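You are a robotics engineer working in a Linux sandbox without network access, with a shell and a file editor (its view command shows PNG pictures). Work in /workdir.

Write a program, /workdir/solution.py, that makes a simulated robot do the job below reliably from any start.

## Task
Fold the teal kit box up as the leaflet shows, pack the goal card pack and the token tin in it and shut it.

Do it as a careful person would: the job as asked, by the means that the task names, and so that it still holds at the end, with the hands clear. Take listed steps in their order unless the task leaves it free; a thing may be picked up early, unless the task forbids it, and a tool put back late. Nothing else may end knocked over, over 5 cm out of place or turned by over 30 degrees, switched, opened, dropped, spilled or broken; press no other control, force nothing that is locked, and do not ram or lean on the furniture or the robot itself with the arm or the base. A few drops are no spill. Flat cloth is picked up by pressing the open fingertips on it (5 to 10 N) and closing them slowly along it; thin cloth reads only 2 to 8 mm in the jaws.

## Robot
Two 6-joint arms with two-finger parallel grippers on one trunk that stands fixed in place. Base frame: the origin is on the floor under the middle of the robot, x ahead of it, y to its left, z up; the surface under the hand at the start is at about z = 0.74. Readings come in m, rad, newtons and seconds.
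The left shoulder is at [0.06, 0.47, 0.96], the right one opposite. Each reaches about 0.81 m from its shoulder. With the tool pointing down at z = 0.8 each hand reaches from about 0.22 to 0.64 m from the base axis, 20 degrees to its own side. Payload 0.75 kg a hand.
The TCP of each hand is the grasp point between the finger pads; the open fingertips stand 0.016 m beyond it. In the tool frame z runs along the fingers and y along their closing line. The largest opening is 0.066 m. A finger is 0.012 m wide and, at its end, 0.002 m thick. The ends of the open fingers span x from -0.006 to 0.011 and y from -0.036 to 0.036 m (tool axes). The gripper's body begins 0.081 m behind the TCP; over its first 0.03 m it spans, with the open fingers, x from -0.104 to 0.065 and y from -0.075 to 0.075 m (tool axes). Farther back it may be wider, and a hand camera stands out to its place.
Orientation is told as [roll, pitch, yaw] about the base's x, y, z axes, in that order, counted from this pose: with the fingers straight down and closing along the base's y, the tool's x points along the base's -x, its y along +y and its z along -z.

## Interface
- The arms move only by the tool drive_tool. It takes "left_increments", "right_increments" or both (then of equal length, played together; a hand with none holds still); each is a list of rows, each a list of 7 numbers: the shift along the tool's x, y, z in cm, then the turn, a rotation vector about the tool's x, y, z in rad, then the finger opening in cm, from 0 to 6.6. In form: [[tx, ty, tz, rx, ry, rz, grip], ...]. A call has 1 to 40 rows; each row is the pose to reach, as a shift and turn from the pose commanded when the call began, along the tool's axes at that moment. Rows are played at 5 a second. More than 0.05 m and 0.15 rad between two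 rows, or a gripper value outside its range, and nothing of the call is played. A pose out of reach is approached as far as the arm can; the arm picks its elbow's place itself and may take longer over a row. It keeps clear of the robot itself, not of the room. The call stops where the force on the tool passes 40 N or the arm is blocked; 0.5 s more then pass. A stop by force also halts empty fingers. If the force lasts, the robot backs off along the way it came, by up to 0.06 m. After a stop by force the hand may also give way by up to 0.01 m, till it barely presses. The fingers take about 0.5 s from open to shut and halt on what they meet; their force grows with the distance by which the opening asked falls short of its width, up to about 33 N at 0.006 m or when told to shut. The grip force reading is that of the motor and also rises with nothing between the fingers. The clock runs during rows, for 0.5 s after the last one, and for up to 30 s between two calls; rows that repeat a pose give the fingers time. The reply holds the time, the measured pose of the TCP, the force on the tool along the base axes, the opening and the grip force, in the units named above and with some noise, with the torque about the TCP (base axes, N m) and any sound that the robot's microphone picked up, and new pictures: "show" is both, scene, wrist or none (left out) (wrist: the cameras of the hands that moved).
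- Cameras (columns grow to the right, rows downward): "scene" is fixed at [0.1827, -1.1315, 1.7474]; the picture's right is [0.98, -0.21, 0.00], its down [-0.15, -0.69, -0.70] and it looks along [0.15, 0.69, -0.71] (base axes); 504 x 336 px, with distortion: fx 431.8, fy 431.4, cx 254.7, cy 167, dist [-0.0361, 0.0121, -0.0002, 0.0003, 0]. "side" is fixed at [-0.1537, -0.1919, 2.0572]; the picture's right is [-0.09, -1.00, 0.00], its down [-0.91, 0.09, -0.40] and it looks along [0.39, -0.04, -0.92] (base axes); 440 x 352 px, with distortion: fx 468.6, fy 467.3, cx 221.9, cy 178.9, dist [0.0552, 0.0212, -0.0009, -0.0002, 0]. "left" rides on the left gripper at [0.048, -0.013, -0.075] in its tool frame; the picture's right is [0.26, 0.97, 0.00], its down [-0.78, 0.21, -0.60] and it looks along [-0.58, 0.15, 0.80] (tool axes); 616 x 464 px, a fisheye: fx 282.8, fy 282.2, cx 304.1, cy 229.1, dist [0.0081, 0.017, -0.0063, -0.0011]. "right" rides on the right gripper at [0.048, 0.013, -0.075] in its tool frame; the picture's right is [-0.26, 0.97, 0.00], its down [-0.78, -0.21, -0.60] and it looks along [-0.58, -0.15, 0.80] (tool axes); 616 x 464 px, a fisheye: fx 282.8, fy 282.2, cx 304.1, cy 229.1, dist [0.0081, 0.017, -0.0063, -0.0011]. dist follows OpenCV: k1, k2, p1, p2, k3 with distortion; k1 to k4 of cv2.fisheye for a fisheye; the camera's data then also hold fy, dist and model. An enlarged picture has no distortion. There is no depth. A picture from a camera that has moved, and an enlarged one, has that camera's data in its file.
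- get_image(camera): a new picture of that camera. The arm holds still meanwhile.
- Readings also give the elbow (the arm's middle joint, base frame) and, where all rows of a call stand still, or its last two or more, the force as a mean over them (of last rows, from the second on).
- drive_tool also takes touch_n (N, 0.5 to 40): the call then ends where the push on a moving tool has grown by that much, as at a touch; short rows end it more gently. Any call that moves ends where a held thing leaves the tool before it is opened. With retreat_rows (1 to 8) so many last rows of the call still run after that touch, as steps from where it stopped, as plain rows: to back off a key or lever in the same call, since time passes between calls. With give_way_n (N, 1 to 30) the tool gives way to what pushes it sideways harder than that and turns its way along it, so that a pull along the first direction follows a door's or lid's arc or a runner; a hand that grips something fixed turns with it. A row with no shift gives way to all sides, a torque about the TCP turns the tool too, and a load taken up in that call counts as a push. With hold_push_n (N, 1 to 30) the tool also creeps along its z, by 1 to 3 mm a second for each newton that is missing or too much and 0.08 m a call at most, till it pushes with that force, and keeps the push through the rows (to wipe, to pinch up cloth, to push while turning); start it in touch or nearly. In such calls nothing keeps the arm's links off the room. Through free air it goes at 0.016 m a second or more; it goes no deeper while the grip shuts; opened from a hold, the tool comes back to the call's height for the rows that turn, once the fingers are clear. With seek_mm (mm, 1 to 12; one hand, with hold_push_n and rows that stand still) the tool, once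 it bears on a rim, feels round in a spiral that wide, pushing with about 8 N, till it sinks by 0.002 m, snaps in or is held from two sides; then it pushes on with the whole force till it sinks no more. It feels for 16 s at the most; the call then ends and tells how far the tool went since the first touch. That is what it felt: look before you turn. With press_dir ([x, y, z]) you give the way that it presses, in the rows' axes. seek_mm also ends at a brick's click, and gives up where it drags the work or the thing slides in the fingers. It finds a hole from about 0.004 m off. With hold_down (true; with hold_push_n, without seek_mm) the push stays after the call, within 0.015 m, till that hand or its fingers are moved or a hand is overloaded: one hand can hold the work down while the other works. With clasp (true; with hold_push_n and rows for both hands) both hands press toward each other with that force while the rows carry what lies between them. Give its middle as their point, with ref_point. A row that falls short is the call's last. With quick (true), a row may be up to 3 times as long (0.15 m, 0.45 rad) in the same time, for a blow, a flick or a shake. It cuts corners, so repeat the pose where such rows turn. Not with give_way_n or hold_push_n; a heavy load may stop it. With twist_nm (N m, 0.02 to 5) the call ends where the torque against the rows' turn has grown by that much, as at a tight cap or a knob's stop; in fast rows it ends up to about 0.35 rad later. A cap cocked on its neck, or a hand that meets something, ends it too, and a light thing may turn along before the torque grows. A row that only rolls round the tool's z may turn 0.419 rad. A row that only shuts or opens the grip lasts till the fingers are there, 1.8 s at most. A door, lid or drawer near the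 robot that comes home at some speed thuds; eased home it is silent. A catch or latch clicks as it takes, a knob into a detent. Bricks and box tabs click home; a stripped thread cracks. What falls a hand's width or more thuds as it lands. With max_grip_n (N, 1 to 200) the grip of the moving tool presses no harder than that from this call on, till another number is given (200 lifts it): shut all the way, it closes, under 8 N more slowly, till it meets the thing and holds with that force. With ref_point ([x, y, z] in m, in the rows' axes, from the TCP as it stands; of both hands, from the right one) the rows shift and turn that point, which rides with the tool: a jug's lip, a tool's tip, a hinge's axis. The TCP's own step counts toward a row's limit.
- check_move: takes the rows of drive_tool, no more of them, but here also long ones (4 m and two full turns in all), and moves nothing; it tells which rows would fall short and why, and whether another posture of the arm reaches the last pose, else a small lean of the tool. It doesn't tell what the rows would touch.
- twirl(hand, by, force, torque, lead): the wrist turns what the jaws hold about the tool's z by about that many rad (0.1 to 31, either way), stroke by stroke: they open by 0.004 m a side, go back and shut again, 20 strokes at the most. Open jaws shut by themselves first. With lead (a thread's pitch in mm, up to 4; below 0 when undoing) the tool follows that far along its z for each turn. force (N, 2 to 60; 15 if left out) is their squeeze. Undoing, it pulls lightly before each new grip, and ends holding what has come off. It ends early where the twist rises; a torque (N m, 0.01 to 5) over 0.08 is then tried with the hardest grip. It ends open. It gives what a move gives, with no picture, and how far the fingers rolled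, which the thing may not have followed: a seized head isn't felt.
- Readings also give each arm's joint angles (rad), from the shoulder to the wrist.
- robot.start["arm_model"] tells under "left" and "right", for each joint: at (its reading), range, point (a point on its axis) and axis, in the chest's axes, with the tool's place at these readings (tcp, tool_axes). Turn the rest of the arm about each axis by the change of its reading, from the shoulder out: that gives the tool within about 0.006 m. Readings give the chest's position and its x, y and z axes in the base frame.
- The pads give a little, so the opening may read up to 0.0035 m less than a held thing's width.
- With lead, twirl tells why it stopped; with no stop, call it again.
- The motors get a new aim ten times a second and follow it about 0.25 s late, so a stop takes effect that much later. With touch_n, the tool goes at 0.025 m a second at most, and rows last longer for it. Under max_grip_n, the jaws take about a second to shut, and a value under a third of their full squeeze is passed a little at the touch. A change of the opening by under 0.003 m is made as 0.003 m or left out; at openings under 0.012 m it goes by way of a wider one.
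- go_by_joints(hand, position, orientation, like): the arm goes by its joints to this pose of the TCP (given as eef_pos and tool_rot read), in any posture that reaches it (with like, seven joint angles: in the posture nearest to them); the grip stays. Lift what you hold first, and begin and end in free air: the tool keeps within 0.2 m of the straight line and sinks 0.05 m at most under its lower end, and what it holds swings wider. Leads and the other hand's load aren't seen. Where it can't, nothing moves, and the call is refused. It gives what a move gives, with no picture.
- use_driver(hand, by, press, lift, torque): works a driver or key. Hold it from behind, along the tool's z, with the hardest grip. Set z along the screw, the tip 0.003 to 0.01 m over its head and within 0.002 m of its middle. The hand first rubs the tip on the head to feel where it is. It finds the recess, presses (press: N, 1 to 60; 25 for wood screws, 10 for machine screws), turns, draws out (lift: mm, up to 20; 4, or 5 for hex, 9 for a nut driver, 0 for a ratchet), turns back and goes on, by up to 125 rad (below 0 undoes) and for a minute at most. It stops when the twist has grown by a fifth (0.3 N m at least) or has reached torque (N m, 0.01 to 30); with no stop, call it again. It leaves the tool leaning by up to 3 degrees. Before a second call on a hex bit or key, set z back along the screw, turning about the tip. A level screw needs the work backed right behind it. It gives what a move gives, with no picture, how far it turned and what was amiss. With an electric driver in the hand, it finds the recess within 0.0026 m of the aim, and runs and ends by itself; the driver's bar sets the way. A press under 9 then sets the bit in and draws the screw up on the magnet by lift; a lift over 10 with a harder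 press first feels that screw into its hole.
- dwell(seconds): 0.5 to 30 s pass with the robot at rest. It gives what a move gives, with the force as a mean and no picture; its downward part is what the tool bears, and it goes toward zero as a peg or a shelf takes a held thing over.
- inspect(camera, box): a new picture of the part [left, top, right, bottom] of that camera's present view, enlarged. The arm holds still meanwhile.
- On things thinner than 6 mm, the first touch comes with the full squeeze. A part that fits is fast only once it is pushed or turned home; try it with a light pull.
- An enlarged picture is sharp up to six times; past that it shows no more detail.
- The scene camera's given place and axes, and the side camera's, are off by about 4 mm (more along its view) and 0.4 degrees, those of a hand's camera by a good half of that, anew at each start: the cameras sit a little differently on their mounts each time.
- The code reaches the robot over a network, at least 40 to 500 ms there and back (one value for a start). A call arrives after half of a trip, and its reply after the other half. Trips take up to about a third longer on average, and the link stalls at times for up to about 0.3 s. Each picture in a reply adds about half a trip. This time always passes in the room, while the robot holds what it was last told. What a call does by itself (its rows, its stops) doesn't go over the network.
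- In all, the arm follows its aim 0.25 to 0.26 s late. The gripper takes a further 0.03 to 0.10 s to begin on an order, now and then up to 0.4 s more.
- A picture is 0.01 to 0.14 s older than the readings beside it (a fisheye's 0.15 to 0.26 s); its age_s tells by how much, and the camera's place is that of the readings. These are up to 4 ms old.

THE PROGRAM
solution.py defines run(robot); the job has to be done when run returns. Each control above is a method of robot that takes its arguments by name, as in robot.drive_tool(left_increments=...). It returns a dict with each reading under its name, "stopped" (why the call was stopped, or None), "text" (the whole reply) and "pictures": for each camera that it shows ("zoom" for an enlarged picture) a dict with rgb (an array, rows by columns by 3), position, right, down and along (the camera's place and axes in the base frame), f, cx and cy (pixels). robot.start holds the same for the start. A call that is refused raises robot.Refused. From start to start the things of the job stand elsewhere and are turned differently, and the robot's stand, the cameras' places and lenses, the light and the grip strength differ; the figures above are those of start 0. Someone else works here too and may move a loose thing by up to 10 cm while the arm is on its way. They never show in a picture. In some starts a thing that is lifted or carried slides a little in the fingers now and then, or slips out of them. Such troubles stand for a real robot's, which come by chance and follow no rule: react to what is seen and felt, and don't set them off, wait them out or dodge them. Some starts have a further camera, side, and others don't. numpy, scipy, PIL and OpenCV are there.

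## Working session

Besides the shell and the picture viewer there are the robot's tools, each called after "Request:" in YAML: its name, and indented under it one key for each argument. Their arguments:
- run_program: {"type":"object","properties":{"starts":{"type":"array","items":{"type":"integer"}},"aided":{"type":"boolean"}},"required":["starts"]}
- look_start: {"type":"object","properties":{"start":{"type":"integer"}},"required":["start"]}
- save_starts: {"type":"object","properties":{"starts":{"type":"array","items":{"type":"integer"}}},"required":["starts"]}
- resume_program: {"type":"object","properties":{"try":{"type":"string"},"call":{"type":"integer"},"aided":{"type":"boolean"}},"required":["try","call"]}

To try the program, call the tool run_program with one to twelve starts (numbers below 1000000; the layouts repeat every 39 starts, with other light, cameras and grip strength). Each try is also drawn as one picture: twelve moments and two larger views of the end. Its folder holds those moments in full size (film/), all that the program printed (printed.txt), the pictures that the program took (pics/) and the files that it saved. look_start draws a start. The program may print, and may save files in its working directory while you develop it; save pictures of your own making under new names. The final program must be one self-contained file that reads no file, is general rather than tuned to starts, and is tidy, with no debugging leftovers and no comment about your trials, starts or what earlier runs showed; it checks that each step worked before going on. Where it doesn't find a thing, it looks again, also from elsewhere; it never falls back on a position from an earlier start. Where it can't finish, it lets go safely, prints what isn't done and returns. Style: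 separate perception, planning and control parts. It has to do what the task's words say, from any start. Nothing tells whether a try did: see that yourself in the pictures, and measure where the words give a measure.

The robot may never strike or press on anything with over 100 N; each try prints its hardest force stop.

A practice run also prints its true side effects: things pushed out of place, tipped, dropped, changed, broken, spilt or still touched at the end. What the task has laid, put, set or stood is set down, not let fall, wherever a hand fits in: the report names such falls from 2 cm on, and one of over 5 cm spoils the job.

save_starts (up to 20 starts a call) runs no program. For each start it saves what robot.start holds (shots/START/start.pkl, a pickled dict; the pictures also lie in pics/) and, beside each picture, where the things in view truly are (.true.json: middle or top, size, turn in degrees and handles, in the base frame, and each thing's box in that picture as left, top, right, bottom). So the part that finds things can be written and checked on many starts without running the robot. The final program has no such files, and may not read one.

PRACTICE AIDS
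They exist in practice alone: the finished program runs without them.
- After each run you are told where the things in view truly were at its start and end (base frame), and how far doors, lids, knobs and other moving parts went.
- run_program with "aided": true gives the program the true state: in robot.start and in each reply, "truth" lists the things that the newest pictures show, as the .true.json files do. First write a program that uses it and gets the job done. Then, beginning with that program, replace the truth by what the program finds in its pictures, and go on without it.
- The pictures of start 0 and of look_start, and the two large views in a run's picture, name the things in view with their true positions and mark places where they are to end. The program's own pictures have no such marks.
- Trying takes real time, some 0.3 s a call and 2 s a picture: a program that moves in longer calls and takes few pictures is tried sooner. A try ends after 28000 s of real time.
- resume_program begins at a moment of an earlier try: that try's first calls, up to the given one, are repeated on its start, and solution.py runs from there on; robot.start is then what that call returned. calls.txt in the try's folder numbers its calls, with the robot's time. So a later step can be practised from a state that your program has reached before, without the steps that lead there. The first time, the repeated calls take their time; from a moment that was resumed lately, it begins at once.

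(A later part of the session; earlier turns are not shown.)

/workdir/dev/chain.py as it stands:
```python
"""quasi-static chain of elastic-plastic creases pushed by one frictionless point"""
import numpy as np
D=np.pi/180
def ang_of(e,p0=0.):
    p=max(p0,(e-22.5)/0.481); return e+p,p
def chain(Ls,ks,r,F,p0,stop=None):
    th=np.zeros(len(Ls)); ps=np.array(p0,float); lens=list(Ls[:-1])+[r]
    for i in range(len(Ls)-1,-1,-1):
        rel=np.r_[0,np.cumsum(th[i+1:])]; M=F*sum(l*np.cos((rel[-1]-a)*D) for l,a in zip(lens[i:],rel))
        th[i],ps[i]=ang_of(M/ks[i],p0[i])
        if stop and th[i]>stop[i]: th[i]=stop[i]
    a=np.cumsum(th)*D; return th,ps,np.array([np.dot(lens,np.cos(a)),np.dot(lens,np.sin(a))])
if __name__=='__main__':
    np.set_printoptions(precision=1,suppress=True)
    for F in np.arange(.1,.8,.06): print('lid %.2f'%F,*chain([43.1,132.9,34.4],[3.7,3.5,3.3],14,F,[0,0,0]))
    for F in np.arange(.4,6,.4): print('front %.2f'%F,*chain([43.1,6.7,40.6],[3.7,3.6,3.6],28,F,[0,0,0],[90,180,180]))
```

```bash
cd /workdir; cat dev/steps.py
```

```text
from arm2 import *
H=(9,0,16); UP=(3,0,16)
def rel(b,c,yaw):
    return b.Rb.T@(np.array([*c,0.74])-b.c)*1000,b.Rb.T@Rz(yaw*D)
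import chain
def drag(b,c,yaw,F=8,pl=(0,35),pr=(0,-110)):
    b.pic('scene'); b.setbox(); P={L:np.array([*pl,2.]),Rt:np.array([*pr,2.])}; A={L:att(-90,25),Rt:att(90,30)}
    b.move(**{h:[W(P[h]+[0,0,80],A[h],H,0,w=0.12),W(P[h]+[0,0,7],v=12),W(P[h],v=3),W(F=(0,0,-F))] for h in P})
    t,Q=rel(b,c,yaw); d=logr(Q); ways={h:[] for h in P}; n=int(max(np.linalg.norm(t+Q@P[h]-P[h]) for h in P)/8)+1
    for h in P:
        e=t+Q@P[h]-P[h]; f=e/(np.linalg.norm(e)+1e-9)*F*0.3
        ways[h]=[W(t*i/n+rv(d*i/n)@P[h],rv(d*i/n)@A[h],F=f+[0,0,-F]) for i in range(1,n+1)]
    b.move(**ways); b.move(**{h:[W(F=(0,0,0)),W(t+Q@P[h]+[0,0,80],v=15)] for h in P})
    if DRY: b.T['teal kit box'].update(centre=[*c,.741],yaw=yaw); b.r.start['truth'][0].update(b.T['teal kit box'])
    b.setbox(); print('box now',b.c*1000,b.T['teal kit box']['yaw'])
def el(th): return th if th<22.5 else 22.5+0.325*(th-22.5)
def precrease(b,top=72):
    S=lambda t: b.st(t,(L,Rt),'back wall','lid','lid flap'); b.setbox(); P=(3,33,16); u=30; hold=np.array([-55,98,2.])
    arc=lambda t:(u,114.7+147*np.cos(t*D),147*np.sin(t*D)-3)
    b.move(left=[W((u,200,110),att(0,0,-20),P,66,w=0.12),W((u,305,60),att(0,0,-55),w=0.1),W((u,300,-14),v=8),W((u,262,-14),v=8)],
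           right=[W(hold+[0,-60,80],att(90,42),H,0,w=0.12),W(hold+[0,0,30]),W(hold+[0,0,8],v=12),W(hold,v=3),W(F=(0,0,-14))]); S('under')
    b.go(L,*[W(arc(t),v=10) for t in np.linspace(0,top,13)]); S('top'); b.pic('scene'); S('top')
    b.go(L,*[W(arc(t),v=14) for t in np.linspace(top,25,7)],W((u,305,70),v=12),W((u,305,150),att(0,0,-20))); S('free')
    b.angles={'lid':33}
    b.go(Rt,W(F=(0,0,0)),W(hold+[0,0,30],v=12),W((0,-60,100),att(0,0,30),g=66,w=0.12)); b.pic('scene'); S('done')
def rock(b,u=0):
    arc=lambda t:(u,114.7+40*np.cos(t*D),2+40*np.sin(t*D))
    return [W((u,140,110),att(-90,5),UP,0,w=0.12),W(arc(50),v=15),*[W(arc(t),v=5) for t in(35,20,7)],W(F=(0,0,-2))],[W(F=(0,0,0)),*[W(arc(t),v=5) for t in(25,45)],W((u,140,70),v=15)]
OTHER={L:Rt,Rt:L}; PRESS=15
def swing(b,h,P,e0,e1,r,rho,k,angles,S,back,zmin=0):
    """push a panel round its hinge P; e0/e1: its direction at 0/90 degrees"""
    P,e0,e1=(np.array(x,float) for x in(P,e0,e1)); res=np.zeros(3)
    def ax(t): e=e0*np.cos(t*D)+e1*np.sin(t*D); n=e1*np.cos(t*D)-e0*np.sin(t*D); return np.array([e,n,np.cross(e0,e1)])
    at=lambda t: np.maximum(P+np.array([r,-rho-1.35,0])@ax(t),[-1e3,-1e3,zmin])
    F=lambda t: (res+[0,k*el(t)/r,0])@ax(t)
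    hold=lambda f: W(F=(-.5*f[0],-.5*f[1],-PRESS))
    for t in angles:
        b.move(**{h:[W(at(t),F=F(t),v=3)],OTHER[h]:[hold(F(t))]}); S('%d'%t+' res %s'%res)
        if not DRY and b.tip(OTHER[h])[2]>9: print('holder lifted'); raise SystemExit
        res+=0.7*ax(t)@b.missing(h); res*=min(1,6/(np.linalg.norm(res)+1e-9))
    ts=np.linspace(t,back,4)[1:]; fs=[F(x)*f for x,f in zip(ts,(.55,.25,0))]
    return {h:[W(at(x),F=f,v=4) for x,f in zip(ts,fs)],OTHER[h]:[hold(f) for f in fs]}
def side(b,s,top=158,r=32):
    name='right side' if s>0 else 'left side'; S=lambda t: b.st(t,(L,Rt),name,name[:-4]+'front ear'); b.setbox()
    P=(3,-35,4); A=att(s*27,0,57); hold=np.array([-s*30,10,2.]); V=-58; u0=s*122; Z=8
    down,up=rock(b)
    b.move(left=down,right=[W((s*143,V-36,110),A,P,66,w=0.12)]); S('rocked'); b.angles.update(rock=11,lid=18)
    b.go(Rt,W((s*143,V-36,30),v=15),W((s*142,V-34,Z+3),v=8),W((u0,V,Z),v=8)); b.pic('right'); S('in'); b.angles.update(rock=0,lid=23)
    b.go(L,*up,W(hold+[0,0,60],att(-90,20),(9,0,16),66),W(hold+[0,0,28],v=12),W(hold,v=4),W(F=(0,0,-PRESS))); S('held')
    back=swing(b,Rt,(s*84,V,1.35),(s,0,0),(0,0,1),r,8,3.6,(30,45,60,75,90,105,120,135,148,top,top),S,80,Z)
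    b.pic('right'); S('top'); b.move(**back); b.angles[name]=90
    b.move(left=[W(F=(0,0,0)),W(hold+[0,0,80],v=12)],right=[W((s*125,V,40),v=6),W((s*125,V,100))]); b.pic('right'); S('done')
def lean(head,by,az): return rv(np.array([-np.sin(az*D),np.cos(az*D),0])*by*D)@att(head)
HOLD={(1,-1):((-40,55),lean(0,20,90)),(-1,-1):((-30,95),lean(-45,22,80)),(1,1):((0,-130),lean(0,28,-90)),(-1,1):((0,-130),lean(0,28,-90))}
def ear(b,s,f,top=145,r=30,z=30,sa=84):
    """f=-1 front, +1 back"""
    h=Rt if f<0 else L; o=OTHER[h]; head=-90*s*f
    name=('right' if s>0 else 'left')+(' front ear' if f<0 else ' back ear'); S=lambda t: b.st(t,(L,Rt),name,name.split()[0]+' side'); b.setbox()
    a=np.array([s*np.cos(sa*D),0,np.sin(sa*D)]); H=np.array([s*84,f*68.2,1.35])+a*z
    at=lambda t: H+rv(a*s*f*t*D)@[0,f*r,0]; way=lambda t,**k: W(at(t),att(head+s*f*t),v=6,w=0.12,**k)
    hold=np.array([*HOLD[s,f][0],2.]); mid=b.aim(h)*0+at(0)+[0,0,60]
    b.go(o,W(hold+[0,0,80],HOLD[s,f][1],(3,0,16),0,w=0.13),W(hold+[0,0,10],v=15),W(hold,v=4),W(F=(0,0,-PRESS)))
    b.go(h,W(mid,att(0),(3,0,10),30,w=0.13),W(mid,att(head),w=0.13),W(at(0)+[0,0,20]),W(at(0),v=8),W()); b.pic(h); S('held')
    b.go(h,W(g=0,n=4)); S('pinch %.1f'%(b.last[h+'_width']*1000))
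    for ts in((15,30,45),(60,75,90),(105,120,135,top)): b.go(h,*map(way,ts)); S('%d %.1f'%(ts[-1],b.last[h+'_width']*1000))
    b.pic(h); S('top'); b.angles[name]=76
    b.go(h,*map(way,(125,105,82)),W(g=20,n=3),W(at(82)+[0,0,70],v=12)); b.pic(h); S('free')
    b.go(o,W(F=(0,0,0)),W(hold+[0,0,80],v=12)); S('done')
def ears(b):
    for f in(-1,1):
        for s in(1,-1): ear(b,s,f); b.mark('ear%d%d'%(s,f))
        if f<0: b.go(Rt,W((0,-150,100),att(0),w=0.13))
FH=np.array([35,30,2.]); FA=lean(-80,26,80)
FN=('front wall','wall top','inner wall','right front ear','left front ear','right side')
def follow(b,h,steps,S,lim=6):
    """steps: (tag, W) with model forces; trims the load between them"""
    res=np.zeros(3)
    for tag,w in steps:
        w.F=np.array(w.F,float)+res
        b.move(**{h:[w],OTHER[h]:[W(F=(-.5*w.F[0],-.5*w.F[1],-PRESS))]}); S('%s w%.0f res %s'%(tag,b.last[h+'_width']*1000,res))
        res+=0.6*b.missing(h); res*=min(1,lim/(np.linalg.norm(res)+1e-9))
def fchain(th0,th1,th2,r):
    d=lambda a: np.array([0,-np.cos(a*D),np.sin(a*D)]); psi=th0+th1+th2
    return np.array([0,-71.6,1.35])+43.1*d(th0)+6.7*d(th0+th1)+r*d(psi), np.array([0,np.sin(psi*D),np.cos(psi*D)])
MY=120
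def front1(b):
    S=lambda t: b.st(t,(L,Rt),*FN); b.setbox(); P=(3,-33,16); A=att(0,0,57); down,up=rock(b)
    b.move(left=down,right=[W((0,-170,110),att(0,0,20),P,66,w=0.13),W((0,-205,70),A,w=0.13)]); S('rocked'); b.angles.update(rock=13,lid=18)
    b.go(Rt,W((0,-200,38),v=12),W((0,-141,28),v=10)); b.pic('right'); S('in'); b.angles.update(rock=0,lid=23)
    b.go(L,*up,W((0,170,130))); S('rest')
    b.go(Rt,*[W((0,-141,28),A,(3,-w/2,16),w) for w in(55,44,33,22,12)],W((0,-141,28),A,(3,-1,16),0,n=4)); S('pinch %.1f'%(b.last['right_width']*1000))
    def way(a,c,d,f=1): return W(fchain(a,c,d,19.6)[0],att(0,0,90-a-c-d),(3,0,16),F=(0,0,-f*MY/43),v=4,w=0.1)
    for k in((8,28,16),(3,50,20),(2,75,22),(2,95,22)): b.go(Rt,way(*k)); S(str(k))
    b.pic('right'); S('top')
    b.go(Rt,way(2,75,12,.5),way(2,52,4,0),W(g=30,n=3)); S('open')
    b.go(Rt,W(b.aim(Rt)+[0,-25,40],v=10)); b.pic('right'); S('free')
def front2(b,r=29,r2=30):
    S=lambda t: b.st(t,(L,Rt),*FN); b.setbox(); P=(3,-33,16); A=att(0,0,57); down,up=rock(b)
    b.move(left=down,right=[W((0,-175,110),A,P,66,w=0.13),W((0,-175,70))]); S('rocked'); b.angles.update(rock=13,lid=18)
    b.go(Rt,W((0,-98,18),v=10)); b.pic('right'); S('in'); b.angles.update(rock=0,lid=23)
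    b.go(L,*up,W(FH+[0,0,80],FA,(3,0,16),0,w=0.13),W(FH+[0,0,28],v=12),W(FH,v=4),W(F=(0,0,-PRESS))); S('held')
    hinge=np.array([0,-71.6,1.35])
    def wall(t): e=np.array([0,-np.cos(t*D),np.sin(t*D)]); n=np.array([0,np.sin(t*D),np.cos(t*D)]); return hinge+r2*e-2*n,n
    follow(b,Rt,[('up %d'%t,W(wall(t)[0],F=wall(t)[1]*3.4*el(t)/r2,v=4)) for t in(45,60,75,88)],S,3); b.pic('right')
    def way(th1,th2,z2):
        c,n=fchain(90,th1,th2,r); c=c-1.35*n; f2=np.array([0,-73,z2]); d=c-f2; tau=np.arctan2(d[2],d[1])/D
        F=min(MY,3.6*max(0,th2-54))/r*n; arm=c-hinge; F=F+[0,max(0,MY+20-(F[1]*arm[2]-F[2]*arm[1]))/z2,0]
        return W((c+f2)/2,att(0,0,tau),(3,0,16),np.linalg.norm(d),F=F,v=4,w=0.1)
    w=way(0,50,30); w.g=58; w.at=w.at+w.R[:,1]*(58-44)/2
    steps=[('over',w)]+[(str(k),way(*k)) for k in((0,60,30),(3,75,30))]
    follow(b,Rt,steps,S,3); b.pic('right')
def front3(b):
    S=lambda t: b.st(t+' w%.1f f%.1f'%(b.last['right_width']*1000,b.last['right_finger_force']),(L,Rt),*FN,'left side')
    b.angles.update({'front wall':90,'wall top':90,'inner wall':90})
    for v,z,tau,F in((-59,40,32,6),(-59,34,22,8),(-60,28,14,10),(-62,22,8,10),(-65,17,4,10),(-68,13,0,10)):
        b.move(right=[W((0,v,z),att(0,0,tau),g=0,F=(0,1,-F),v=2,w=0.05)],left=[W(F=(0,0,-PRESS))],max_grip_n=4); S(str(z))
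    b.pic('right'); b.mark('f3')
    for n in(10,20): b.go(Rt,W(g=0,n=6),max_grip_n=n); S('squeeze %d'%n)
    b.pic('right')
    b.move(right=[W(F=(0,0,0)),W(g=30,n=4)],left=[W(F=(0,0,-PRESS))],max_grip_n=200); S('open'); b.pic('right')
    b.move(right=[W(b.aim(Rt)+[0,0,80],v=12)],left=[W(F=(0,0,0)),W(FH+[0,0,80],v=12)]); b.pic('right'); S('done')
def front4(b):
    S=lambda t: b.st(t+' w%.1f f%.1f'%(b.last['right_width']*1000,b.last['right_finger_force']),(L,Rt),*FN,'left side')
    for n in(20,25,33,33):
        r=b.go(Rt,W(g=0,n=6),max_grip_n=n); S('squeeze %d'%n)
        b.go(Rt,W(g=r['right_width']*1000+6,n=3)); S('ease')
    b.pic('right')
    b.go(Rt,W(g=0,n=6),max_grip_n=33); S('squeeze'); b.mark('f5')
    b.go(Rt,W(F=(0,0,-22))); S('down')
    b.move(right=[W(F=(0,0,0)),W(g=30,n=4)],left=[W(F=(0,0,-PRESS))],max_grip_n=200); S('open'); b.pic('right')
    b.move(right=[W(b.aim(Rt)+[0,0,80],v=12)],left=[W(F=(0,0,0)),W(FH+[0,0,80],v=12)]); b.pic('right'); S('done')
def front5(b,u=-68):
    S=lambda t: b.st(t+' w%.1f f%.1f'%(b.last['right_width']*1000,b.last['right_finger_force']),(L,Rt),*FN,'left side')
    b.angles.update({'front wall':90,'wall top':90,'inner wall':90})
    A=lean(-90,25,180); P=(3,0,16); b.go(L,W(F=(0,0,0)),W(FH+[0,10,60],v=12),W((0,100,90)),W((u,100,95),A,P,0,w=0.12)); b.go(Rt,W(g=12,n=3)); b.go(Rt,W((-9,-68,6),lean(0,20,0),F=(0,0,0),n=3)); b.go(Rt,W(g=0,n=5),max_grip_n=25); S('leant')
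    b.move(left=[W((u,-68,75)),W((u,-68,54),v=8)]); b.pic('left'); S('above')
    b.go(L,W((u,-68,47),v=2),W(F=(0,0,-6))); S('6')
    b.go(Rt,W(g=0,n=5),max_grip_n=12); S('grip 12')
    b.go(L,W((u,-68,45),F=(0,0,-12))); S('12')
    b.go(Rt,W(g=12,n=4)); S('ease')
    b.go(Rt,W(g=0,n=5),max_grip_n=20); S('grip 20')
    b.go(L,W(F=(0,0,-20))); S('20'); b.pic('left')
    b.go(Rt,W(g=30,n=4),max_grip_n=200); S('open')
    b.go(L,W(F=(0,0,0)),W((u,-68,85),v=10),W((u,40,100))); S('off')
    b.go(Rt,W((-9,-68,90),v=12)); b.pic('right'); S('done')
TRAY={'left side':88,'right side':88,'front wall':90,'wall top':90,'inner wall':90,**{a+' front ear':90 for a in('left','right')},**{a+' back ear':74 for a in('left','right')}}
def carry(b,c,yaw):
    b.setbox(); P=np.array([0,-68,22.]); b.angles.update(rock=0,lid=24)
    b.go(Rt,W(P+[0,0,70],att(0),(3,0,16),40,w=0.13),W(P,v=12),W(g=0,n=5),max_grip_n=20); b.st('pinch %.1f'%(b.last['right_width']*1000),(Rt,))
    t,Q=rel(b,c,yaw)
    b.go(Rt,W(t+Q@P,Q@att(0),v=10,w=0.05),W(),W(g=40,n=4),W(t+Q@P+[0,0,70],v=12),max_grip_n=200)
    if DRY: b.T['teal kit box'].update(centre=[*c,.741],yaw=yaw); b.r.start['truth'][0].update(b.T['teal kit box'])
    b.pic('right'); b.setbox(); print('box now',b.c*1000,b.T['teal kit box']['yaw'])
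LH=np.array([0,172,2.]); LA=att(0,0,20); LN=('lid','back wall','left lid wing','right lid wing','lid flap')
def liddown(b,u):
    arc=lambda t:(u,114.7+52*np.cos(t*D),2+52*np.sin(t*D))
    return [W(arc(40),v=12),*[W(arc(t),v=5) for t in(28,14,0)],W(F=(0,0,-PRESS))]
def lidup(b,u):
    arc=lambda t:(u,114.7+52*np.cos(t*D),2+52*np.sin(t*D))
    return [W(F=(0,0,0)),*[W(arc(t),v=5) for t in(14,28,45)],W((u,150,95),v=12)]
def wing(b,s,top,r=26,V=218,hold=0):
    S=lambda t: b.st(t,(L,Rt),*LN); b.setbox(); P=(3,30,4); A=att(-s*22,0,-57); Z=11; u0=s*109; u=0
    b.angles.update(rock=0,lid=24)
    b.move(left=[W((s*126,V+50,140),A,P,56,w=0.12),W((s*128,V+50,55),v=15),W((s*124,V+30,35),v=10),W((u0,V,Z),v=8)],right=[W((u,150,95),LA,(3,0,16),0,w=0.13)]); S('under')
    b.angles.update(rock=18,lid=18); b.go(Rt,*liddown(b,u)); S('held'); b.pic('left')
    back=swing(b,L,(s*79.6,V,1.35),(s,0,0),(0,0,1),r,8,3.2,[t for t in(30,45,60,75,90,110,130,150,165,180,195) if t<top]+[top,top],S,95,8)
    if hold: b.rec(b.r.dwell(seconds=hold),'w')
    b.pic('left'); S('top'); b.move(**back)
    b.move(left=[W((s*100,V,60),v=6),W((s*100,V+30,130))],right=[W(F=(0,0,-PRESS))]); b.angles[('left' if s<0 else 'right')+' lid wing']=90; S('free')
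    b.go(Rt,*lidup(b,u)); b.pic('left'); S('done')
def flap(b,top,r=26,hold=0):
    S=lambda t: b.st(t,(L,Rt),*LN); b.setbox(); P=(3,34,15); A=att(0,0,-57); Z=10; u=-45; U=35
    b.angles.update(rock=0,lid=24)
    b.move(left=[W((U,320,130),A,P,66,w=0.12),W((U,330,45),v=15),W((U,274,Z),v=8)],right=[W((u,150,95),LA,(3,0,16),0,w=0.13)]); S('under')
    b.angles.update(rock=18,lid=18); b.go(Rt,*liddown(b,u)); S('held'); b.pic('left')
    back=swing(b,L,(U,247.6,1.35),(0,1,0),(0,0,1),r,1,3.2,[t for t in(35,50,70,90,110,130,150,165,180,195) if t<top]+[top,top],S,100,2)
    if hold: b.rec(b.r.dwell(seconds=hold),'w')
    b.pic('left'); S('top'); b.move(**back)
    b.move(left=[W((U,270,45),v=6),W((U,290,130))],right=[W(F=(0,0,-PRESS))]); b.angles['lid flap']=90; S('free')
    b.go(Rt,*lidup(b,u)); b.pic('left'); S('done')
def lchain(a,c,s,off=2.5):
    d=lambda t: np.array([0,np.cos(t*D),np.sin(t*D)]); n=np.array([0,-np.sin((a+c)*D),np.cos((a+c)*D)])
    return np.array([0,71.6,1.35])+43.1*d(a)+s*d(a+c)-off*n,n
BH=np.array([0,10,2.]); BA=att(-90,-42)
def backup(b,s=95):
    S=lambda t: b.st(t,(L,Rt),*LN,'wall top'); b.setbox(); P=(3,34,15); A=att(0,0,-57); b.angles.update(rock=0,lid=22)
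    way=lambda a,c,f=1: W(lchain(a,c,s)[0],F=f*lchain(a,c,s)[1],v=8)
    b.move(left=[W((0,310,130),A,P,66,w=0.12),W((0,310,45),v=15),W((0,250,22),v=10),W((0,205,25),v=8)],right=[W(BH+[0,-30,90],BA,(-3,0,16),0,w=0.13),W(BH+[0,-8,12],v=12),W(BH,v=4),W(F=(0,0,-12))]); S('under')
    for k in(((0,24,0),(10,32),(25,35)),((40,37),(55,38)),((70,39),),((85,40),)): b.go(L,*[way(*x) for x in k]); S(str(k[-1]))
    b.pic('left'); S('top')
    b.go(L,way(70,35,.6),way(55,30,.3),way(40,25,0),W((0,190,110))); b.angles.update({'back wall':42,'lid':24}); b.pic('left'); S('free')
def shut(b,s=95):
    S=lambda t: b.st(t,(L,Rt),*LN,'wall top'); b.setbox()
    way=lambda a,c,f=1.2: W(lchain(a,c,s)[0],F=f*lchain(a,c,s)[1],v=8)
    b.move(left=[way(35,24,0),way(50,28,.5),way(65,34),way(80,40)],right=[W(F=(0,0,-12))]); S('up')
    b.go(Rt,W(F=(0,0,0)),W(BH+[0,-10,15],v=6),W(BH+[0,-100,110],v=15)); S('out')
    for k in((86,45),(88,55),(88,65),(88,75),(89,82),(90,88),(90,92)): b.go(L,way(*k)); S(str(k))
    b.pic('right'); b.go(L,W(F=(0,0,-8))); S('press')
    b.go(L,W(F=(0,0,0)),W(b.aim(L)+[0,0,25],v=4),W(b.aim(L)+[0,60,120])); b.pic('right'); S('free')
    b.rec(b.r.dwell(seconds=10),'w'); b.pic('right'); b.pic('left'); S('later')
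def reear(b,s,top=168,r=34,z=28):
    name=('right' if s>0 else 'left')+' back ear'; S=lambda t: b.st(t,(L,Rt),name,name.split()[0]+' side'); b.setbox()
    H=np.array([s*84,68.2,z]); e=lambda t: np.array([-s*np.sin(t*D),np.cos(t*D),0]); n=lambda t: e(t+90)
    way=lambda t,f=1: W(H+r*e(t)-5*n(t),att(0 if t<100 else s*(t-100)*.6),(3,0,12),0,F=f*n(t)*1.1*el(max(t-50,0))/r,v=6,w=0.12)
    b.go(L,W(H+r*e(55)+[0,0,90],att(0),(3,0,12),0,w=0.13))
    b.go(L,way(55,0)); S('down')
    for ts in((70,85,100),(115,130,145),(155,top,top)): b.go(L,*map(way,ts)); S(str(ts[-1]))
    b.pic(L); S('top')
    b.go(L,way(140,.5),way(110,0),way(80,0),W(H+r*e(80)+[0,0,90])); b.pic(L); S('free')
def backup(b,s=116):
    S=lambda t: b.st(t,(L,Rt),*LN,'left back ear','right back ear'); b.setbox(); P=(-3,0,16); A=att(-90,52); b.angles.update(rock=0,lid=22)
    way=lambda a,c,f=1: W(lchain(a,c,s)[0],F=f*lchain(a,c,s)[1],v=8)
    b.go(L,W((0,200,150)),W((0,310,130),A,P,0,w=0.12),W((0,290,35),v=15),W((0,232,28),v=8)); S('under')
    for k in(((0,24,0),(10,32),(25,38)),((40,42),(55,44)),((70,45),),((85,46),),((94,47),)): b.go(L,*[way(*x) for x in k]); S(str(k[-1]))
    b.pic('left'); S('top')
    b.go(L,way(75,38,.6),way(60,32,.3),way(45,27,0),way(35,22,0)); b.angles.update({'back wall':48,'lid':26}); b.pic('left'); S('free')
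def shut(b,s=105):
    S=lambda t: b.st(t,(L,Rt),*LN,'wall top'); b.setbox()
    way=lambda a,c,f=1.2: W(lchain(a,c,s)[0],att(-90,52-min(30,max(0,a+c-110)*.5)),F=f*lchain(a,c,s)[1],v=8)
    b.go(L,way(40,24,0),way(50,28,.2),way(60,36,.5),way(70,44,.8)); S('up')
    for k in((78,50),(83,58),(85,66),(86,74),(87,82),(88,88),(90,91)): b.go(L,way(*k)); S(str(k))
    b.pic('right'); b.mark('s1'); b.go(L,W(F=(0,-3,-8))); S('press')
    b.go(L,W(F=(0,0,0)),W(b.aim(L)+[0,0,25],v=4),W(b.aim(L)+[0,60,120])); b.pic('right'); S('free')
    b.rec(b.r.dwell(seconds=10),'w'); b.pic('right'); b.pic('left'); S('later')
TH=np.array([0,-69,46.]); TA=att(-90,-40)
def tophold(b):
    b.setbox(); b.go(Rt,W(TH+[0,-10,70],TA,(-3,0,16),66,w=0.13),W(TH+[0,0,10],v=12),W(TH,v=3),W(F=(0,0,-14))); b.pic(Rt); b.st('hold',(Rt,),'wall top')
def bwall(a,r,off=1.35):
    n=np.array([0,-np.sin(a*D),np.cos(a*D)]); return np.array([0,71.6+r*np.cos(a*D),1.35+r*np.sin(a*D)])-off*n,n
def backup(b,s=100,r=36):
    S=lambda t: b.st(t,(L,Rt),'lid','back wall','lid flap'); b.setbox(); P=(-3,0,16); A=att(-90,49); b.angles.update(rock=0,lid=22)
    b.go(L,W((0,200,150)),W((0,310,130),A,P,0,w=0.12),W((0,290,35),v=15),W((0,215,25),v=8)); S('under')
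    b.go(L,*[W(lchain(a,c,s)[0],v=8) for a,c in((0,24),(3,37),(5,50),(7,58))]); S('lid up')
    b.angles.update({'lid':58,'back wall':7})
    b.go(L,W(lchain(7,58,60)[0],v=8),W(lchain(7,58,30)[0],F=(0,-2,0),v=6)); S('30')
    b.go(L,W((0,116,12),F=(0,-3,0),v=4)); S('foot'); b.pic(L)
    way=lambda a,r,f=1: W(bwall(a,r)[0],F=f*bwall(a,r)[1]*3.6*el(a)/r,v=4)
    b.angles.update({'lid':40,'back wall':50})
    follow(b,L,[(str(a),way(a,q)) for a,q in((22,42),(32,40),(45,r),(60,r),(75,r),(88,r),(95,r),(95,r))],S,10)
    b.pic('left'); S('top')
    b.go(L,way(80,r,.6),way(60,r,.2),way(40,r,0),W((0,150,35))); b.angles.update({'back wall':48,'lid':30}); b.pic('left'); S('free')
def shut(b,r=32):
    S=lambda t: b.st(t,(L,Rt),*LN,'wall top'); b.setbox()
    way=lambda a,t,w,f: W(bwall(a,r)[0],att(0,0,-t),(3,w/2,16),w,F=bwall(a,r)[1]*3.8*max(a-48,0)/r+[0,0,-f],v=4)
    b.go(L,W((0,175,60)),W((0,175,60),att(0,0,-52),(3,0,16),0,w=0.12),W((0,125,28),v=12)); S('behind'); b.angles.update({'back wall':90,'lid':30})
    follow(b,L,[(str(k),way(*k)) for k in((55,52,0,0),(70,52,0,0),(84,52,0,0),(86,52,30,0),(86,52,66,0),(86,42,66,1),(86,32,66,2),(86,24,66,2),(88,18,66,2),(90,13,66,3))],S,8)
    b.pic('right'); b.mark('s1'); b.go(L,W(F=b.load[L]+[0,-2,-8])); S('press')
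    b.go(L,W(F=(0,0,0)),W(b.aim(L)+[0,15,20],v=4),W(b.aim(L)+[0,60,120])); b.pic('right'); S('free')
    b.rec(b.r.dwell(seconds=10),'w'); b.pic('right'); b.pic('left'); S('later')
def backup(b,s=100,r=33):
    S=lambda t: b.st(t,(L,Rt),'lid','back wall','lid flap'); b.setbox(); P=(-3,0,16); A=att(-90,49); b.angles.update(rock=0,lid=22)
    b.go(L,W((0,200,150)),W((0,310,130),A,P,0,w=0.12),W((0,290,35),v=15),W((0,215,20),v=8)); S('under')
    b.go(L,*[W(lchain(a,c,s)[0],v=8) for a,c in((0,24),(3,37),(5,50),(7,58))]); S('lid up')
    b.angles.update({'lid':58,'back wall':7})
    b.go(L,W(lchain(7,58,60)[0],v=8),W(lchain(7,58,30)[0],F=(0,-2,0),v=6),W((0,116,10),F=(0,-3,0),v=4)); S('foot')
    way=lambda a,r,f=1: W(bwall(a,r,6-a/18)[0],F=f*bwall(a,r)[1]*3.4*el(a)/r+[0,-1.5*f*(a<40),0],v=4)
    b.angles.update({'lid':40,'back wall':50})
    follow(b,L,[(str(a),way(a,q)) for a,q in((22,38),(34,35),(50,r),(70,r),(90,r),(93,r))],S,5)
    b.go(L,way(80,r,.6),way(60,r,.2),way(40,r,0),W((0,150,35))); b.angles.update({'back wall':48,'lid':30}); b.pic('left'); S('free')
def shut1(b,s=45):
    S=lambda t: b.st(t,(L,Rt),*LN); b.setbox()
    way=lambda a,c: W(lchain(a,c,s,1.35)[0],att(-90,49-max(0,a+c-110)*.4),(-3,0,16),0,F=3.4*max(c-33,0)/s*lchain(a,c,s)[1],v=5)
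    b.angles.update({'back wall':90,'lid':60})
    for k in(((40,30),(48,33),(60,38)),((75,44),),((85,50),),((90,56),),((90,63),)): b.go(L,*[way(*x) for x in k]); S(str(k[-1]))
    b.pic(Rt)
def tuck(b,s=45):
    S=lambda t: b.st(t,(L,Rt),*LN); A=att(-90,-25)
    way=lambda c,f: W(lchain(88,c,s,1.35)[0],F=f,v=2)
    b.move(left=[W(F=(0,0,-3.5))],right=[W(F=(0,0,0))]); b.go(Rt,W((0,-80,56),v=6),W((0,-92,76),A,v=8)); S('ready'); b.pic(Rt)
    for v,z,f in((-76,73,.5),(-66,63,2),(-56,53,3.5)):
        b.move(right=[W((0,v,z),F=(0,f,0),v=3)],left=[W(F=(0,-f*.6,-3.5))]); S('push %d'%v)
    b.pic(Rt)
    b.move(left=[way(72,(0,-2,-6))],right=[W()]); S('72')
    b.move(left=[way(78,(0,-2,-9))],right=[W((0,-59,52),v=2)]); S('78')
    b.move(left=[way(82,(0,-1,-11))],right=[W((0,-64,52),F=(0,1,0),v=2)]); S('82'); b.pic(Rt)
    b.move(left=[W(F=(0,0,-11))],right=[W((0,-75,55),F=(0,0,0),v=4),W((0,-75,85),v=8),W((0,-45,85),v=8)]); S('out'); b.mark('t1')
    b.go(Rt,W((0,-45,46),v=4),W(F=(0,0,-10))); S('press')
    b.go(L,W(F=(0,0,0)),W(b.aim(L)+[0,10,25],v=4),W(b.aim(L)+[0,90,120])); S('left off')
    b.go(Rt,W(F=(0,0,0)),W((0,-45,60),v=2),W((0,-120,100),v=8)); b.pic(Rt); S('free')
    for i in range(3): b.rec(b.r.dwell(seconds=15),'w'); b.go(Rt,W()); S('later')
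    b.pic(L)
def span(c,F,gap=0,v=3):
    """left: lower finger behind the back wall, upper finger on the lid at angle c"""
    k=np.linspace(40,66,261); P=np.array([lchain(90,c,s,2.35)[0] for s in k]); dv=72.95+gap-P[:,1]; dz=np.sqrt(np.maximum(67**2-dv**2,0))
    i=np.argmin(np.abs(P[:,2]-dz-(24+(90-c)*.4))); return W(P[i],att(0,0,-np.arctan2(dz[i],dv[i])/D),(3,-34,16),66,F=F,v=v,w=0.06)
def shut2(b,s=58):
    S=lambda t: b.st(t,(L,Rt),*LN); b.setbox()
    way=lambda a,c,t: W(lchain(a,c,s,2.35)[0],att(0,0,-t),(3,-34,16),66,F=3.4*max(c-33,0)/s*lchain(a,c,s)[1],v=5)
    b.angles.update({'back wall':48,'lid':30}); b.go(L,W((0,175,80)),W((0,160,100),att(0,0,-48),(3,-34,16),66,w=0.12)); b.angles.update({'back wall':90,'lid':60})
    for k in(((35,28,48),(48,33,48),(60,38,46)),((75,44,42),(85,50,38)),((90,56,35),)): b.go(L,*[way(*x) for x in k]); S(str(k[-1]))
    b.go(L,span(62,(0,-1.5,-1.6))); S('span')
def both(b,ways,res,lim=4,gain=.7):
    for h,w in ways.items(): w.F=np.array(w.F,float)+res[h]
    b.move(**{h:[w] for h,w in ways.items()})
    for h in ways: res[h]=res[h]+gain*b.missing(h); res[h]*=min(1,lim/(np.linalg.norm(res[h])+1e-9))
def tuck(b):
    res={L:np.zeros(3),Rt:np.zeros(3)}; S=lambda t: b.st(t+' res %s %s'%(res[L],res[Rt]),(L,Rt),*LN); A=att(-90,-25)
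    b.move(left=[W(F=(0,0,-1.6))],right=[W(F=(0,0,0))]); b.go(Rt,W((0,-84,52),v=6),W((0,-95,70),A,v=8)); S('ready'); b.mark('r')
    for v,z,f in((-76,68,0),(-69,63,1.5),(-62,59,2.8),(-55,56,3.5),(-55,56,3.5)):
        both(b,{Rt:W((0,v,z),F=(0,f,0),v=3),L:span(62,(0,-f,-1.6))},res); S('push %d'%v)
    b.pic(Rt)
    for c,v,z,f,g in((67,-55,51,3.5,3),(72,-56,50,3.5,7),(77,-57,50,4,9),(81,-61,50,3,10)):
        both(b,{Rt:W((0,v,z),F=(0,f,g*.2),v=3),L:span(c,(0,-f,-g))},res); S('lid %d'%c)
    b.pic(Rt)
    b.move(left=[span(86,(0,0,-10))],right=[W((0,-75,53),F=(0,0,0),v=4)]); S('86'); b.go(Rt,W((0,-75,85),v=8),W((0,-45,85),v=8)); S('out'); b.mark('t1')
    b.go(Rt,W((0,-45,46),v=4),W(F=(0,0,-10))); S('press')
    b.go(L,W(F=(0,0,0)),W(b.aim(L)+[0,10,25],v=4),W(b.aim(L)+[0,90,120])); S('left off')
    b.go(Rt,W(F=(0,0,0)),W((0,-45,60),v=2),W((0,-45,100),v=8),W((0,-120,130))); b.pic(Rt); S('free')
    for i in range(3): b.rec(b.r.dwell(seconds=15),'w'); b.go(Rt,W()); S('later')
    b.pic(L)
```

```bash
cd /workdir; cat dev/flatfit.py tools/dry.py tools/an4b.py tools/lay.py tools/last.sh tools/mont.py; python3 tools/lay.py; ls runs; ls shots/0 shots/0/pics
```

```text
from base import *
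from scipy.ndimage import map_coordinates
HALF=[(0,-162.0),(28,-162.0),(30,-164.7),(61,-164.7),(63,-162.0),(78.5,-162.0),(81.5,-121.4),(81.5,-114.7),(84,-114.7),(84,-72),(86.8,-69),(86.8,-123.5),(115,-123.5),(125,-107),(125,-69),(127.2,-68.2),(127.2,68.2),(125,69),(125,100),(115,117.5),(86.8,117.5),(86.8,69),(84,72),(84,114.7),(79.8,114.7),(79.8,120.5),(88,123),(98,131),(108,144),(114.5,158),(114.5,227),(79.8,240.5),(79.8,247.5),(74.5,247.5),(63,282),(0,282)]
OUT=np.array(HALF+[(-u,v) for u,v in HALF[-2:0:-1]])/1000
def samples(P,step=0.004):
    pts=[];nr=[];idx=[]
    for i in range(len(P)):
        a,b=P[i],P[(i+1)%len(P)]; L=np.linalg.norm(b-a)
        if L<0.008: continue
        m=(a+b)/2
        if 0.083<abs(m[0])<0.088 and 0.07<abs(m[1])<0.12: continue
        n=max(1,int(L/step))
        for t in (np.arange(n)+.5)/n:
            pts.append(a+(b-a)*t); d=(b-a)/L; nr.append([d[1],-d[0]]); idx.append(i)
    return np.array(pts),np.array(nr),np.array(idx)
def teal(rgb):
    f=cv2.GaussianBlur(rgb.astype(np.float32),(0,0),0.7); 
    return (0.5*(f[...,1]+f[...,2])-f[...,0])/(f.mean(-1)+12)
def fit(pic,c,yaw,show=None,ranges=(40,20,10,5,3,3)):
    pts,nr,idx=samples(OUT); Rb=Rz(yaw)
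    X=np.c_[pts,np.zeros(len(pts))]@Rb.T+[c[0],c[1],0.7427]; N=np.c_[nr,np.zeros(len(pts))]@Rb.T
    T=teal(pic['rgb']); H,W=T.shape; f=pic['rgb'].astype(np.float32)
    Lin=cv2.GaussianBlur(0.5*(f[...,1]+f[...,2])-f[...,0],(0,0),0.7)
    Rc=camR(pic); pc=pic['position'].copy()
    for rg in ranges:
        pr=lambda Y,x=np.zeros(6): proj_cam(pic,(Y-pc-x[:3])@(rv(x[3:])@Rc))
        uv=pr(X); t=pr(X+np.cross([0,0,1],N)*1e-3)-uv; n=np.c_[t[:,1],-t[:,0]]; n/=np.linalg.norm(n,axis=1,keepdims=True)
        n*=np.sign(((pr(X+N*1e-3)-uv)*n).sum(1))[:,None]
        s=np.arange(-rg-4,rg+4.01,0.5); Q=uv[:,None]+s[None,:,None]*n[:,None]
        smp=lambda I: map_coordinates(I,[Q[...,1],Q[...,0]],order=1,cval=np.nan)
        v=smp(T); l=smp(Lin)
        g=(l[:,7:-9]-l[:,9:-7]); ok=(v[:,:-16]>0.25)&(v[:,16:]<-0.12)
        g=np.where(ok,g,0); k=g.argmax(1); good=g.max(1)>3; k=np.clip(k,1,g.shape[1]-2); I=np.arange(len(k))
        den=g[I,k-1]-2*g[I,k]+g[I,k+1]; off=np.where(den<-1e-6,0.5*(g[I,k-1]-g[I,k+1])/np.minimum(den,-1e-6),0)
        d=s[8:-8][k]+0.5*np.clip(off,-1,1); tgt=uv+d[:,None]*n
        x=np.zeros(6)
        for it in range(6):
            res=lambda x: ((pr(X[good],x)-tgt[good])*n[good]).sum(1)
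            r=res(x); J=np.stack([(res(x+e*1e-5)-r)/1e-5 for e in np.eye(6)],1)
            w=1/(1+(r/max(0.7,rg/4))**2); P=np.diag([1/0.03**2]*3+[1/0.1**2]*3)*max(1,rg/3)**2
            Hs=J.T@(J*w[:,None])+P; x-=np.linalg.solve(Hs,J.T@(w*r)+P@x)
        pc=pc+x[:3]; Rc=rv(x[3:])@Rc
    if show is not None:
        im=pic['rgb'][...,::-1].copy(); 
        for a,o in zip(proj_cam(pic,(X-pc)@Rc),good): cv2.circle(im,tuple(int(round(z)) for z in a),1,(0,255,0) if o else (0,0,255),-1)
        show.append(im)
    pxmm=np.abs(((pr(X+N*1e-3)-pr(X))*n).sum(1))
    return pc,Rc,int(good.sum()),float(np.median(np.abs(r))),np.sqrt(np.diag(np.linalg.inv(Hs))),(idx[good],-r/pxmm[good])
import sys,os,runpy; sys.path.insert(0,'/workdir/dev')
from arm0 import *
n=int(sys.argv[1]); st=pickle.load(open('/workdir/shots/%d/start.pkl'%n,'rb'))
tr={}
for c in('scene','side','left','right'):
    for t in json.load(open('/workdir/shots/%d/pics/000_%s.true.json'%(n,c)))['things']: tr[t['name']]=t
for k in('left side','right side','left back ear','right back ear','left front ear','right front ear','front wall','wall top','inner wall','back wall','lid','lid flap','left lid wing','right lid wing'): tr.setdefault('teal kit box '+k,dict(name='teal kit box '+k,now=0.))
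st['truth']=list(tr.values())
class Fake:
    class Refused(Exception): pass
    def __init__(s):
        s.start=st; s.kin={h:Kin(st['arm_model'][h],np.array([0,0,.96])) for h in('left','right')}; s.t=st['t']; s.n=0
        s.q={h:np.array(st[h+'_joint angles'])[JI] for h in s.kin}; s.w={h:.066 for h in s.kin}
    def rep(s,pics={}):
        s.n+=1; r=dict(t=s.t,stopped=None,text='',pictures=pics,truth=st['truth'])
        for h in s.kin:
            p,R=s.kin[h].fk(s.q[h]); q=np.zeros(7); q[JI]=s.q[h]
            r.update({h+'_eef_pos':p.tolist(),h+'_tool_rot':rpy_of(R).tolist(),h+'_joint angles':q.tolist(),h+'_width':max(s.w[h],float(os.environ.get('W',0.06))),h+'_finger_force':0,h+'_force':[0,0,0]})
        return r
    def go_by_joints(s,hand,position,orientation,like=None):
        s.q[hand]=s.kin[hand].ik(np.array(position),rot_of(orientation),s.q[hand] if like is None else np.array(like)[JI]); s.t+=2; return s.rep()
    def drive_tool(s,**k):
        for h in s.kin:
            rows=k.get(h+'_increments')
            if not rows: continue
            assert len(rows)<=40; p0,R0_=s.kin[h].fk(s.q[h]); pp,RR=p0,R0_
            for r in rows:
                p=p0+R0_@np.array(r[:3])/100; R=R0_@rv(r[3:6]); assert np.linalg.norm(p-pp)<=.05 and np.linalg.norm(logr(RR.T@R))<=.15,('step',h,np.linalg.norm(p-pp),np.linalg.norm(logr(RR.T@R))); pp,RR=p,R
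                s.q[h]=s.kin[h].ik(p,R,s.q[h]); s.w[h]=r[6]/100; assert 0<=r[6]<=6.6001
            T=len(rows)/5+.5
        s.t+=T; return s.rep()
    def dwell(s,seconds): s.t+=seconds; return s.rep()
    def get_image(s,camera): return s.rep({camera:st['pictures'][camera]})
    def inspect(s,camera,box): return s.rep({'zoom':st['pictures'][camera]})
if len(sys.argv)>2:
    S=pickle.load(open('/workdir/dev/state.pkl','rb')); t=[k for k in S if S[k]['resumed']==sys.argv[2]][-1]; st['t']=t; st['truth']=[dict(v) for v in S[t]['T'].values()]+[v for k,v in tr.items() if k.replace('teal kit box ','') not in S[t]['T']]
    K={h:Kin(st['arm_model'][h],np.array([0,0,.96])) for h in('left','right')}
    for h in K: q=np.zeros(7); q[JI]=K[h].ik(*S[t]['cmd'][h],S[t]['qd'][h]); st[h+'_joint angles']=q.tolist()
os.makedirs('/tmp/dry',exist_ok=True); os.chdir('/tmp/dry'); f=Fake(); out=sys.stdout
runpy.run_path('/workdir/solution.py')['run'](f); print('dry ok',f.n,'calls',round(f.t),'s',file=out)
import sys; sys.path.insert(0,'/workdir/dev')
from arm0 import *
from scipy.optimize import least_squares
np.set_printoptions(precision=2,suppress=True,linewidth=170)
am,data=pickle.load(open('/tmp/an4.pkl','rb')); K={h:Kin(am[h],np.array([0,0,.96])) for h in am}
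C=np.array([.326,-.105,.74])
for d in data:
    d['qi']=K[d['h']].ik(d['p'],d['R'],d['q']); p,R,J,P=K[d['h']].fk(d['qi'],True); hand=p-R[:,2]*.12
    d['M']=np.array([np.cross(hand-P[j],[0,0,-1])@J[3:,j] for j in range(6)]); d['p'],d['R']=p,R
def res(x,use,raw=False):
    out=[]; Q=Rz(x[2])
    for d in data:
        o=3+(d['h']=='right')*24; y=x[o:o+24]
        dq=y[:6]+use[0]*y[12:18]*d['M']+use[1]*y[18:24]*d['sg']
        p,R=K[d['h']].fk(d['qi']+dq); m=d['R'].T@(d['pr']-d['p'])+y[6:9]; Rm=rv(y[9:12])@d['R'].T@d['Rr']
        pc=C+Q@(d['pc']-C)+[x[0],x[1],0]; Rc=Q@d['Rc']
        tipm=pc+Rc@Rm.T@([0,0,.016]-m); tipk=p+R@[0,0,.016]
        out.append(np.r_[(tipm-tipk)/0.0006,logr(Rc@(R@Rm).T)/0.003])
    if raw: return np.array(out)
    pr=np.r_[[.0005,.0005,.005],np.tile(np.r_[[.03]*6,[.002]*3,[.004]*3,[.05]*6,[.01]*6],2)]
    return np.r_[np.ravel(out),x/pr]
for use in((0,0),(1,0),(0,1),(1,1)):
    r=least_squares(res,np.zeros(51),args=(use,)); e=res(r.x,use,True); x=r.x
    print(use,'cost %.0f'%(2*r.cost),'rms mm',np.sqrt((e[:,:3]**2).mean(0))*.6,'deg',np.sqrt((e[:,3:]**2).mean(0))*.003/D,'box',x[:2]*1000,x[2]/D)
    for o in(3,27): print('   off',x[o:o+6]/D,'mount',x[o+6:o+9]*1000,x[o+9:o+12]/D,'flex',x[o+12:o+18]*use[0],'lash',x[o+18:o+24]/D*use[1])
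import sys,json,glob; sys.path.insert(0,'/workdir/dev')
from base import *
for n in range(20):
    T={}
    for f in glob.glob('shots/%d/pics/*.true.json'%n):
        for t in json.load(open(f))['things']: T[t['name']]=t
    st=pickle.load(open('shots/%d/start.pkl'%n,'rb'))
    f=lambda k: '%4d %4d %4d'%(T[k]['centre'][0]*1000,T[k]['centre'][1]*1000,T[k]['yaw']) if k in T else '   -    -    -'
    print('%2d'%n,'box',f('teal kit box'),'pack',f('goal card pack'),'tin',f('token tin')[:9],'leaf',f('box leaflet'),T['teal kit box']['foot_top_z'][0],[round(x*1000) for k in('teal kit box','goal card pack','token tin') if k in T for x in T[k]['size']],np.round(np.array(st['left_eef_pos']+st['right_eef_pos'])*100).astype(int).tolist())
#!/bin/bash
d=$(ls -d /workdir/runs/* | tail -1); cat $d/out.txt; tail -5 $d/printed.txt
import sys,cv2,numpy as np
def mont(files,cols,scale=1.0,out='view/m.png',labels=None):
    ims=[cv2.imread(f) if isinstance(f,str) else f for f in files]
    ims=[cv2.resize(i,None,fx=scale,fy=scale,interpolation=cv2.INTER_AREA if scale<1 else cv2.INTER_CUBIC) for i in ims]
    h=max(i.shape[0] for i in ims); w=max(i.shape[1] for i in ims)
    rows=(len(ims)+cols-1)//cols
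    M=np.zeros((rows*h,cols*w,3),np.uint8)
    for k,i in enumerate(ims):
        r,c=divmod(k,cols); M[r*h:r*h+i.shape[0],c*w:c*w+i.shape[1]]=i
        lab=labels[k] if labels else (files[k].split('/')[-1][:-4] if isinstance(files[k],str) else str(k))
        cv2.putText(M,lab,(c*w+3,r*h+14),0,0.45,(0,0,0),3);cv2.putText(M,lab,(c*w+3,r*h+14),0,0.45,(0,255,255),1)
    cv2.imwrite(out,M)
if __name__=='__main__':
    mont(sys.argv[4:],int(sys.argv[2]),float(sys.argv[3]),sys.argv[1])
 0 box  326 -105   -3 pack  554 -119  -78 tin  527   25 leaf  529 -475  -90 0.74 [168, 143, 3, 56, 86, 19, 54, 54, 19] [35, 5, 102, 35, -28, 98]
 1 box  288  -27  -25 pack  555 -123 -167 tin  516  104 leaf    -    -    - 0.74 [168, 143, 3, 56, 86, 19, 54, 54, 19] [38, 18, 97, 36, -22, 101]
 2 box  320   34  -37 pack  571 -126  -87 tin  547   -4 leaf    -    -    - 0.74 [168, 143, 3, 56, 86, 19, 54, 54, 19] [33, 13, 104, 39, -14, 97]
 3 box  329    3  -13 pack  513  -21 -144 tin  527  134 leaf    -    -    - 0.74 [168, 143, 3, 56, 86, 19, 54, 54, 19] [39, 15, 97, 39, -14, 97]
 4 box  291   11   30 pack  482  -78    2 tin  456  125 leaf    -    -    - 0.74 [168, 143, 3, 56, 86, 19, 54, 54, 19] [33, 13, 99, 34, -11, 102]
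 5 box  251   18  -11 pack  485  -62  -56 tin  443   92 leaf    -    -    - 0.74 [168, 143, 3, 56, 86, 19, 54, 54, 19] [36, 22, 101, 27, -9, 106]
 6 box  328 -173   25 pack  624 -110 -146 tin  584   71 leaf    -    -    - 0.74 [168, 143, 3, 56, 86, 19, 54, 54, 19] [28, 6, 106, 36, -30, 105]
 7 box  387  -99   33 pack  629  -67 -169 tin  546   45 leaf  582 -512  -89 0.74 [168, 143, 3, 56, 86, 19, 54, 54, 19] [35, 69, 99, 41, -28, 105]
 8 box  263   -8    6 pack  476  -55   15 tin  463  113 leaf    -    -    - 0.74 [168, 143, 3, 56, 86, 19, 54, 54, 19] [31, 17, 106, 33, -13, 99]
 9 box  279  116   17 pack  518   20 -123 tin  437  200 leaf    -    -    - 0.74 [168, 143, 3, 56, 86, 19, 54, 54, 19] [41, 30, 106, 35, 0, 98]
10 box  309   82   16 pack  504  -24 -100 tin  524   87 leaf    -    -    - 0.74 [168, 143, 3, 56, 86, 19, 54, 54, 19] [36, 21, 99, 28, -9, 107]
11 box  345  -57   25 pack  598  -99   -1 tin  567   51 leaf    -    -    - 0.74 [168, 143, 3, 56, 86, 19, 54, 54, 19] [33, 13, 102, 32, -14, 104]
12 box  435    3   23 pack  624  149 -155 tin  620  -99 leaf    -    -    - 0.74 [168, 143, 3, 56, 86, 19, 54, 54, 19] [41, 23, 97, 33, -71, 103]
13 box  318  -37   -9 pack  572   99   31 tin  529  -65 leaf  525 -456  -90 0.74 [168, 143, 3, 56, 86, 19, 54, 54, 19] [32, 14, 104, 41, -22, 98]
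14 box  290  -21  -39 pack  545   61  -17 tin  529  213 leaf    -    -    - 0.74 [168, 143, 3, 56, 86, 19, 54, 54, 19] [45, 29, 100, 28, -6, 106]
15 box  303  -32   12 pack  526  -70   84 tin  477  193 leaf    -    -    - 0.74 [168, 143, 3, 56, 86, 19, 54, 54, 19] [37, 19, 97, 32, -14, 99]
16 box  263   -2   32 pack  485   20  -40 tin  480  189 leaf  477 -369  -92 0.74 [168, 143, 3, 56, 86, 19, 54, 54, 19] [47, 32, 97, 34, -7, 99]
17 box  353  -72  -14 pack  563 -149  -30 tin  609  -46 leaf    -    -    - 0.74 [168, 143, 3, 56, 86, 19, 54, 54, 19] [28, 8, 106, 35, -22, 105]
18 box  330 -159   16 pack  601 -222 -164 tin  567 -105 leaf    -    -    - 0.74 [168, 143, 3, 56, 86, 19, 54, 54, 19] [35, -1, 98, 38, -34, 106]
19 box  282   93    2 pack  522   83  146 tin  578  197 leaf    -    -    - 0.74 [168, 143, 3, 56, 86, 19, 54, 54, 19] [41, 32, 98, 29, -1, 104]
002_start0
003_start0
004_start0
005_start0
006_start0
007_start0
008_start0
009_start0
010_start0
011_start0
012_start0
013_start0
014_start0
015_start0
016_start0
017_start0
018_start0
019_start0
020_start0
021_start0
022_start0
023_start0
024_start0
025_start0
026_start0
027_start0
028_start0
029_start0
030_start0
031_start0
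032_start0
033_start0
034_start0
035_start0
036_start0
037_start0
038_start0
039_start0
040_start0
041_start0
042_start0
043_start0
044_start0
045_start0
046_start0
shots/0:
pics
start.pkl

shots/0/pics:
000_left.json
000_left.png
000_left.true.json
000_right.json
000_right.png
000_right.true.json
000_scene.json
000_scene.png
000_scene.true.json
000_side.json
000_side.png
000_side.true.json
```

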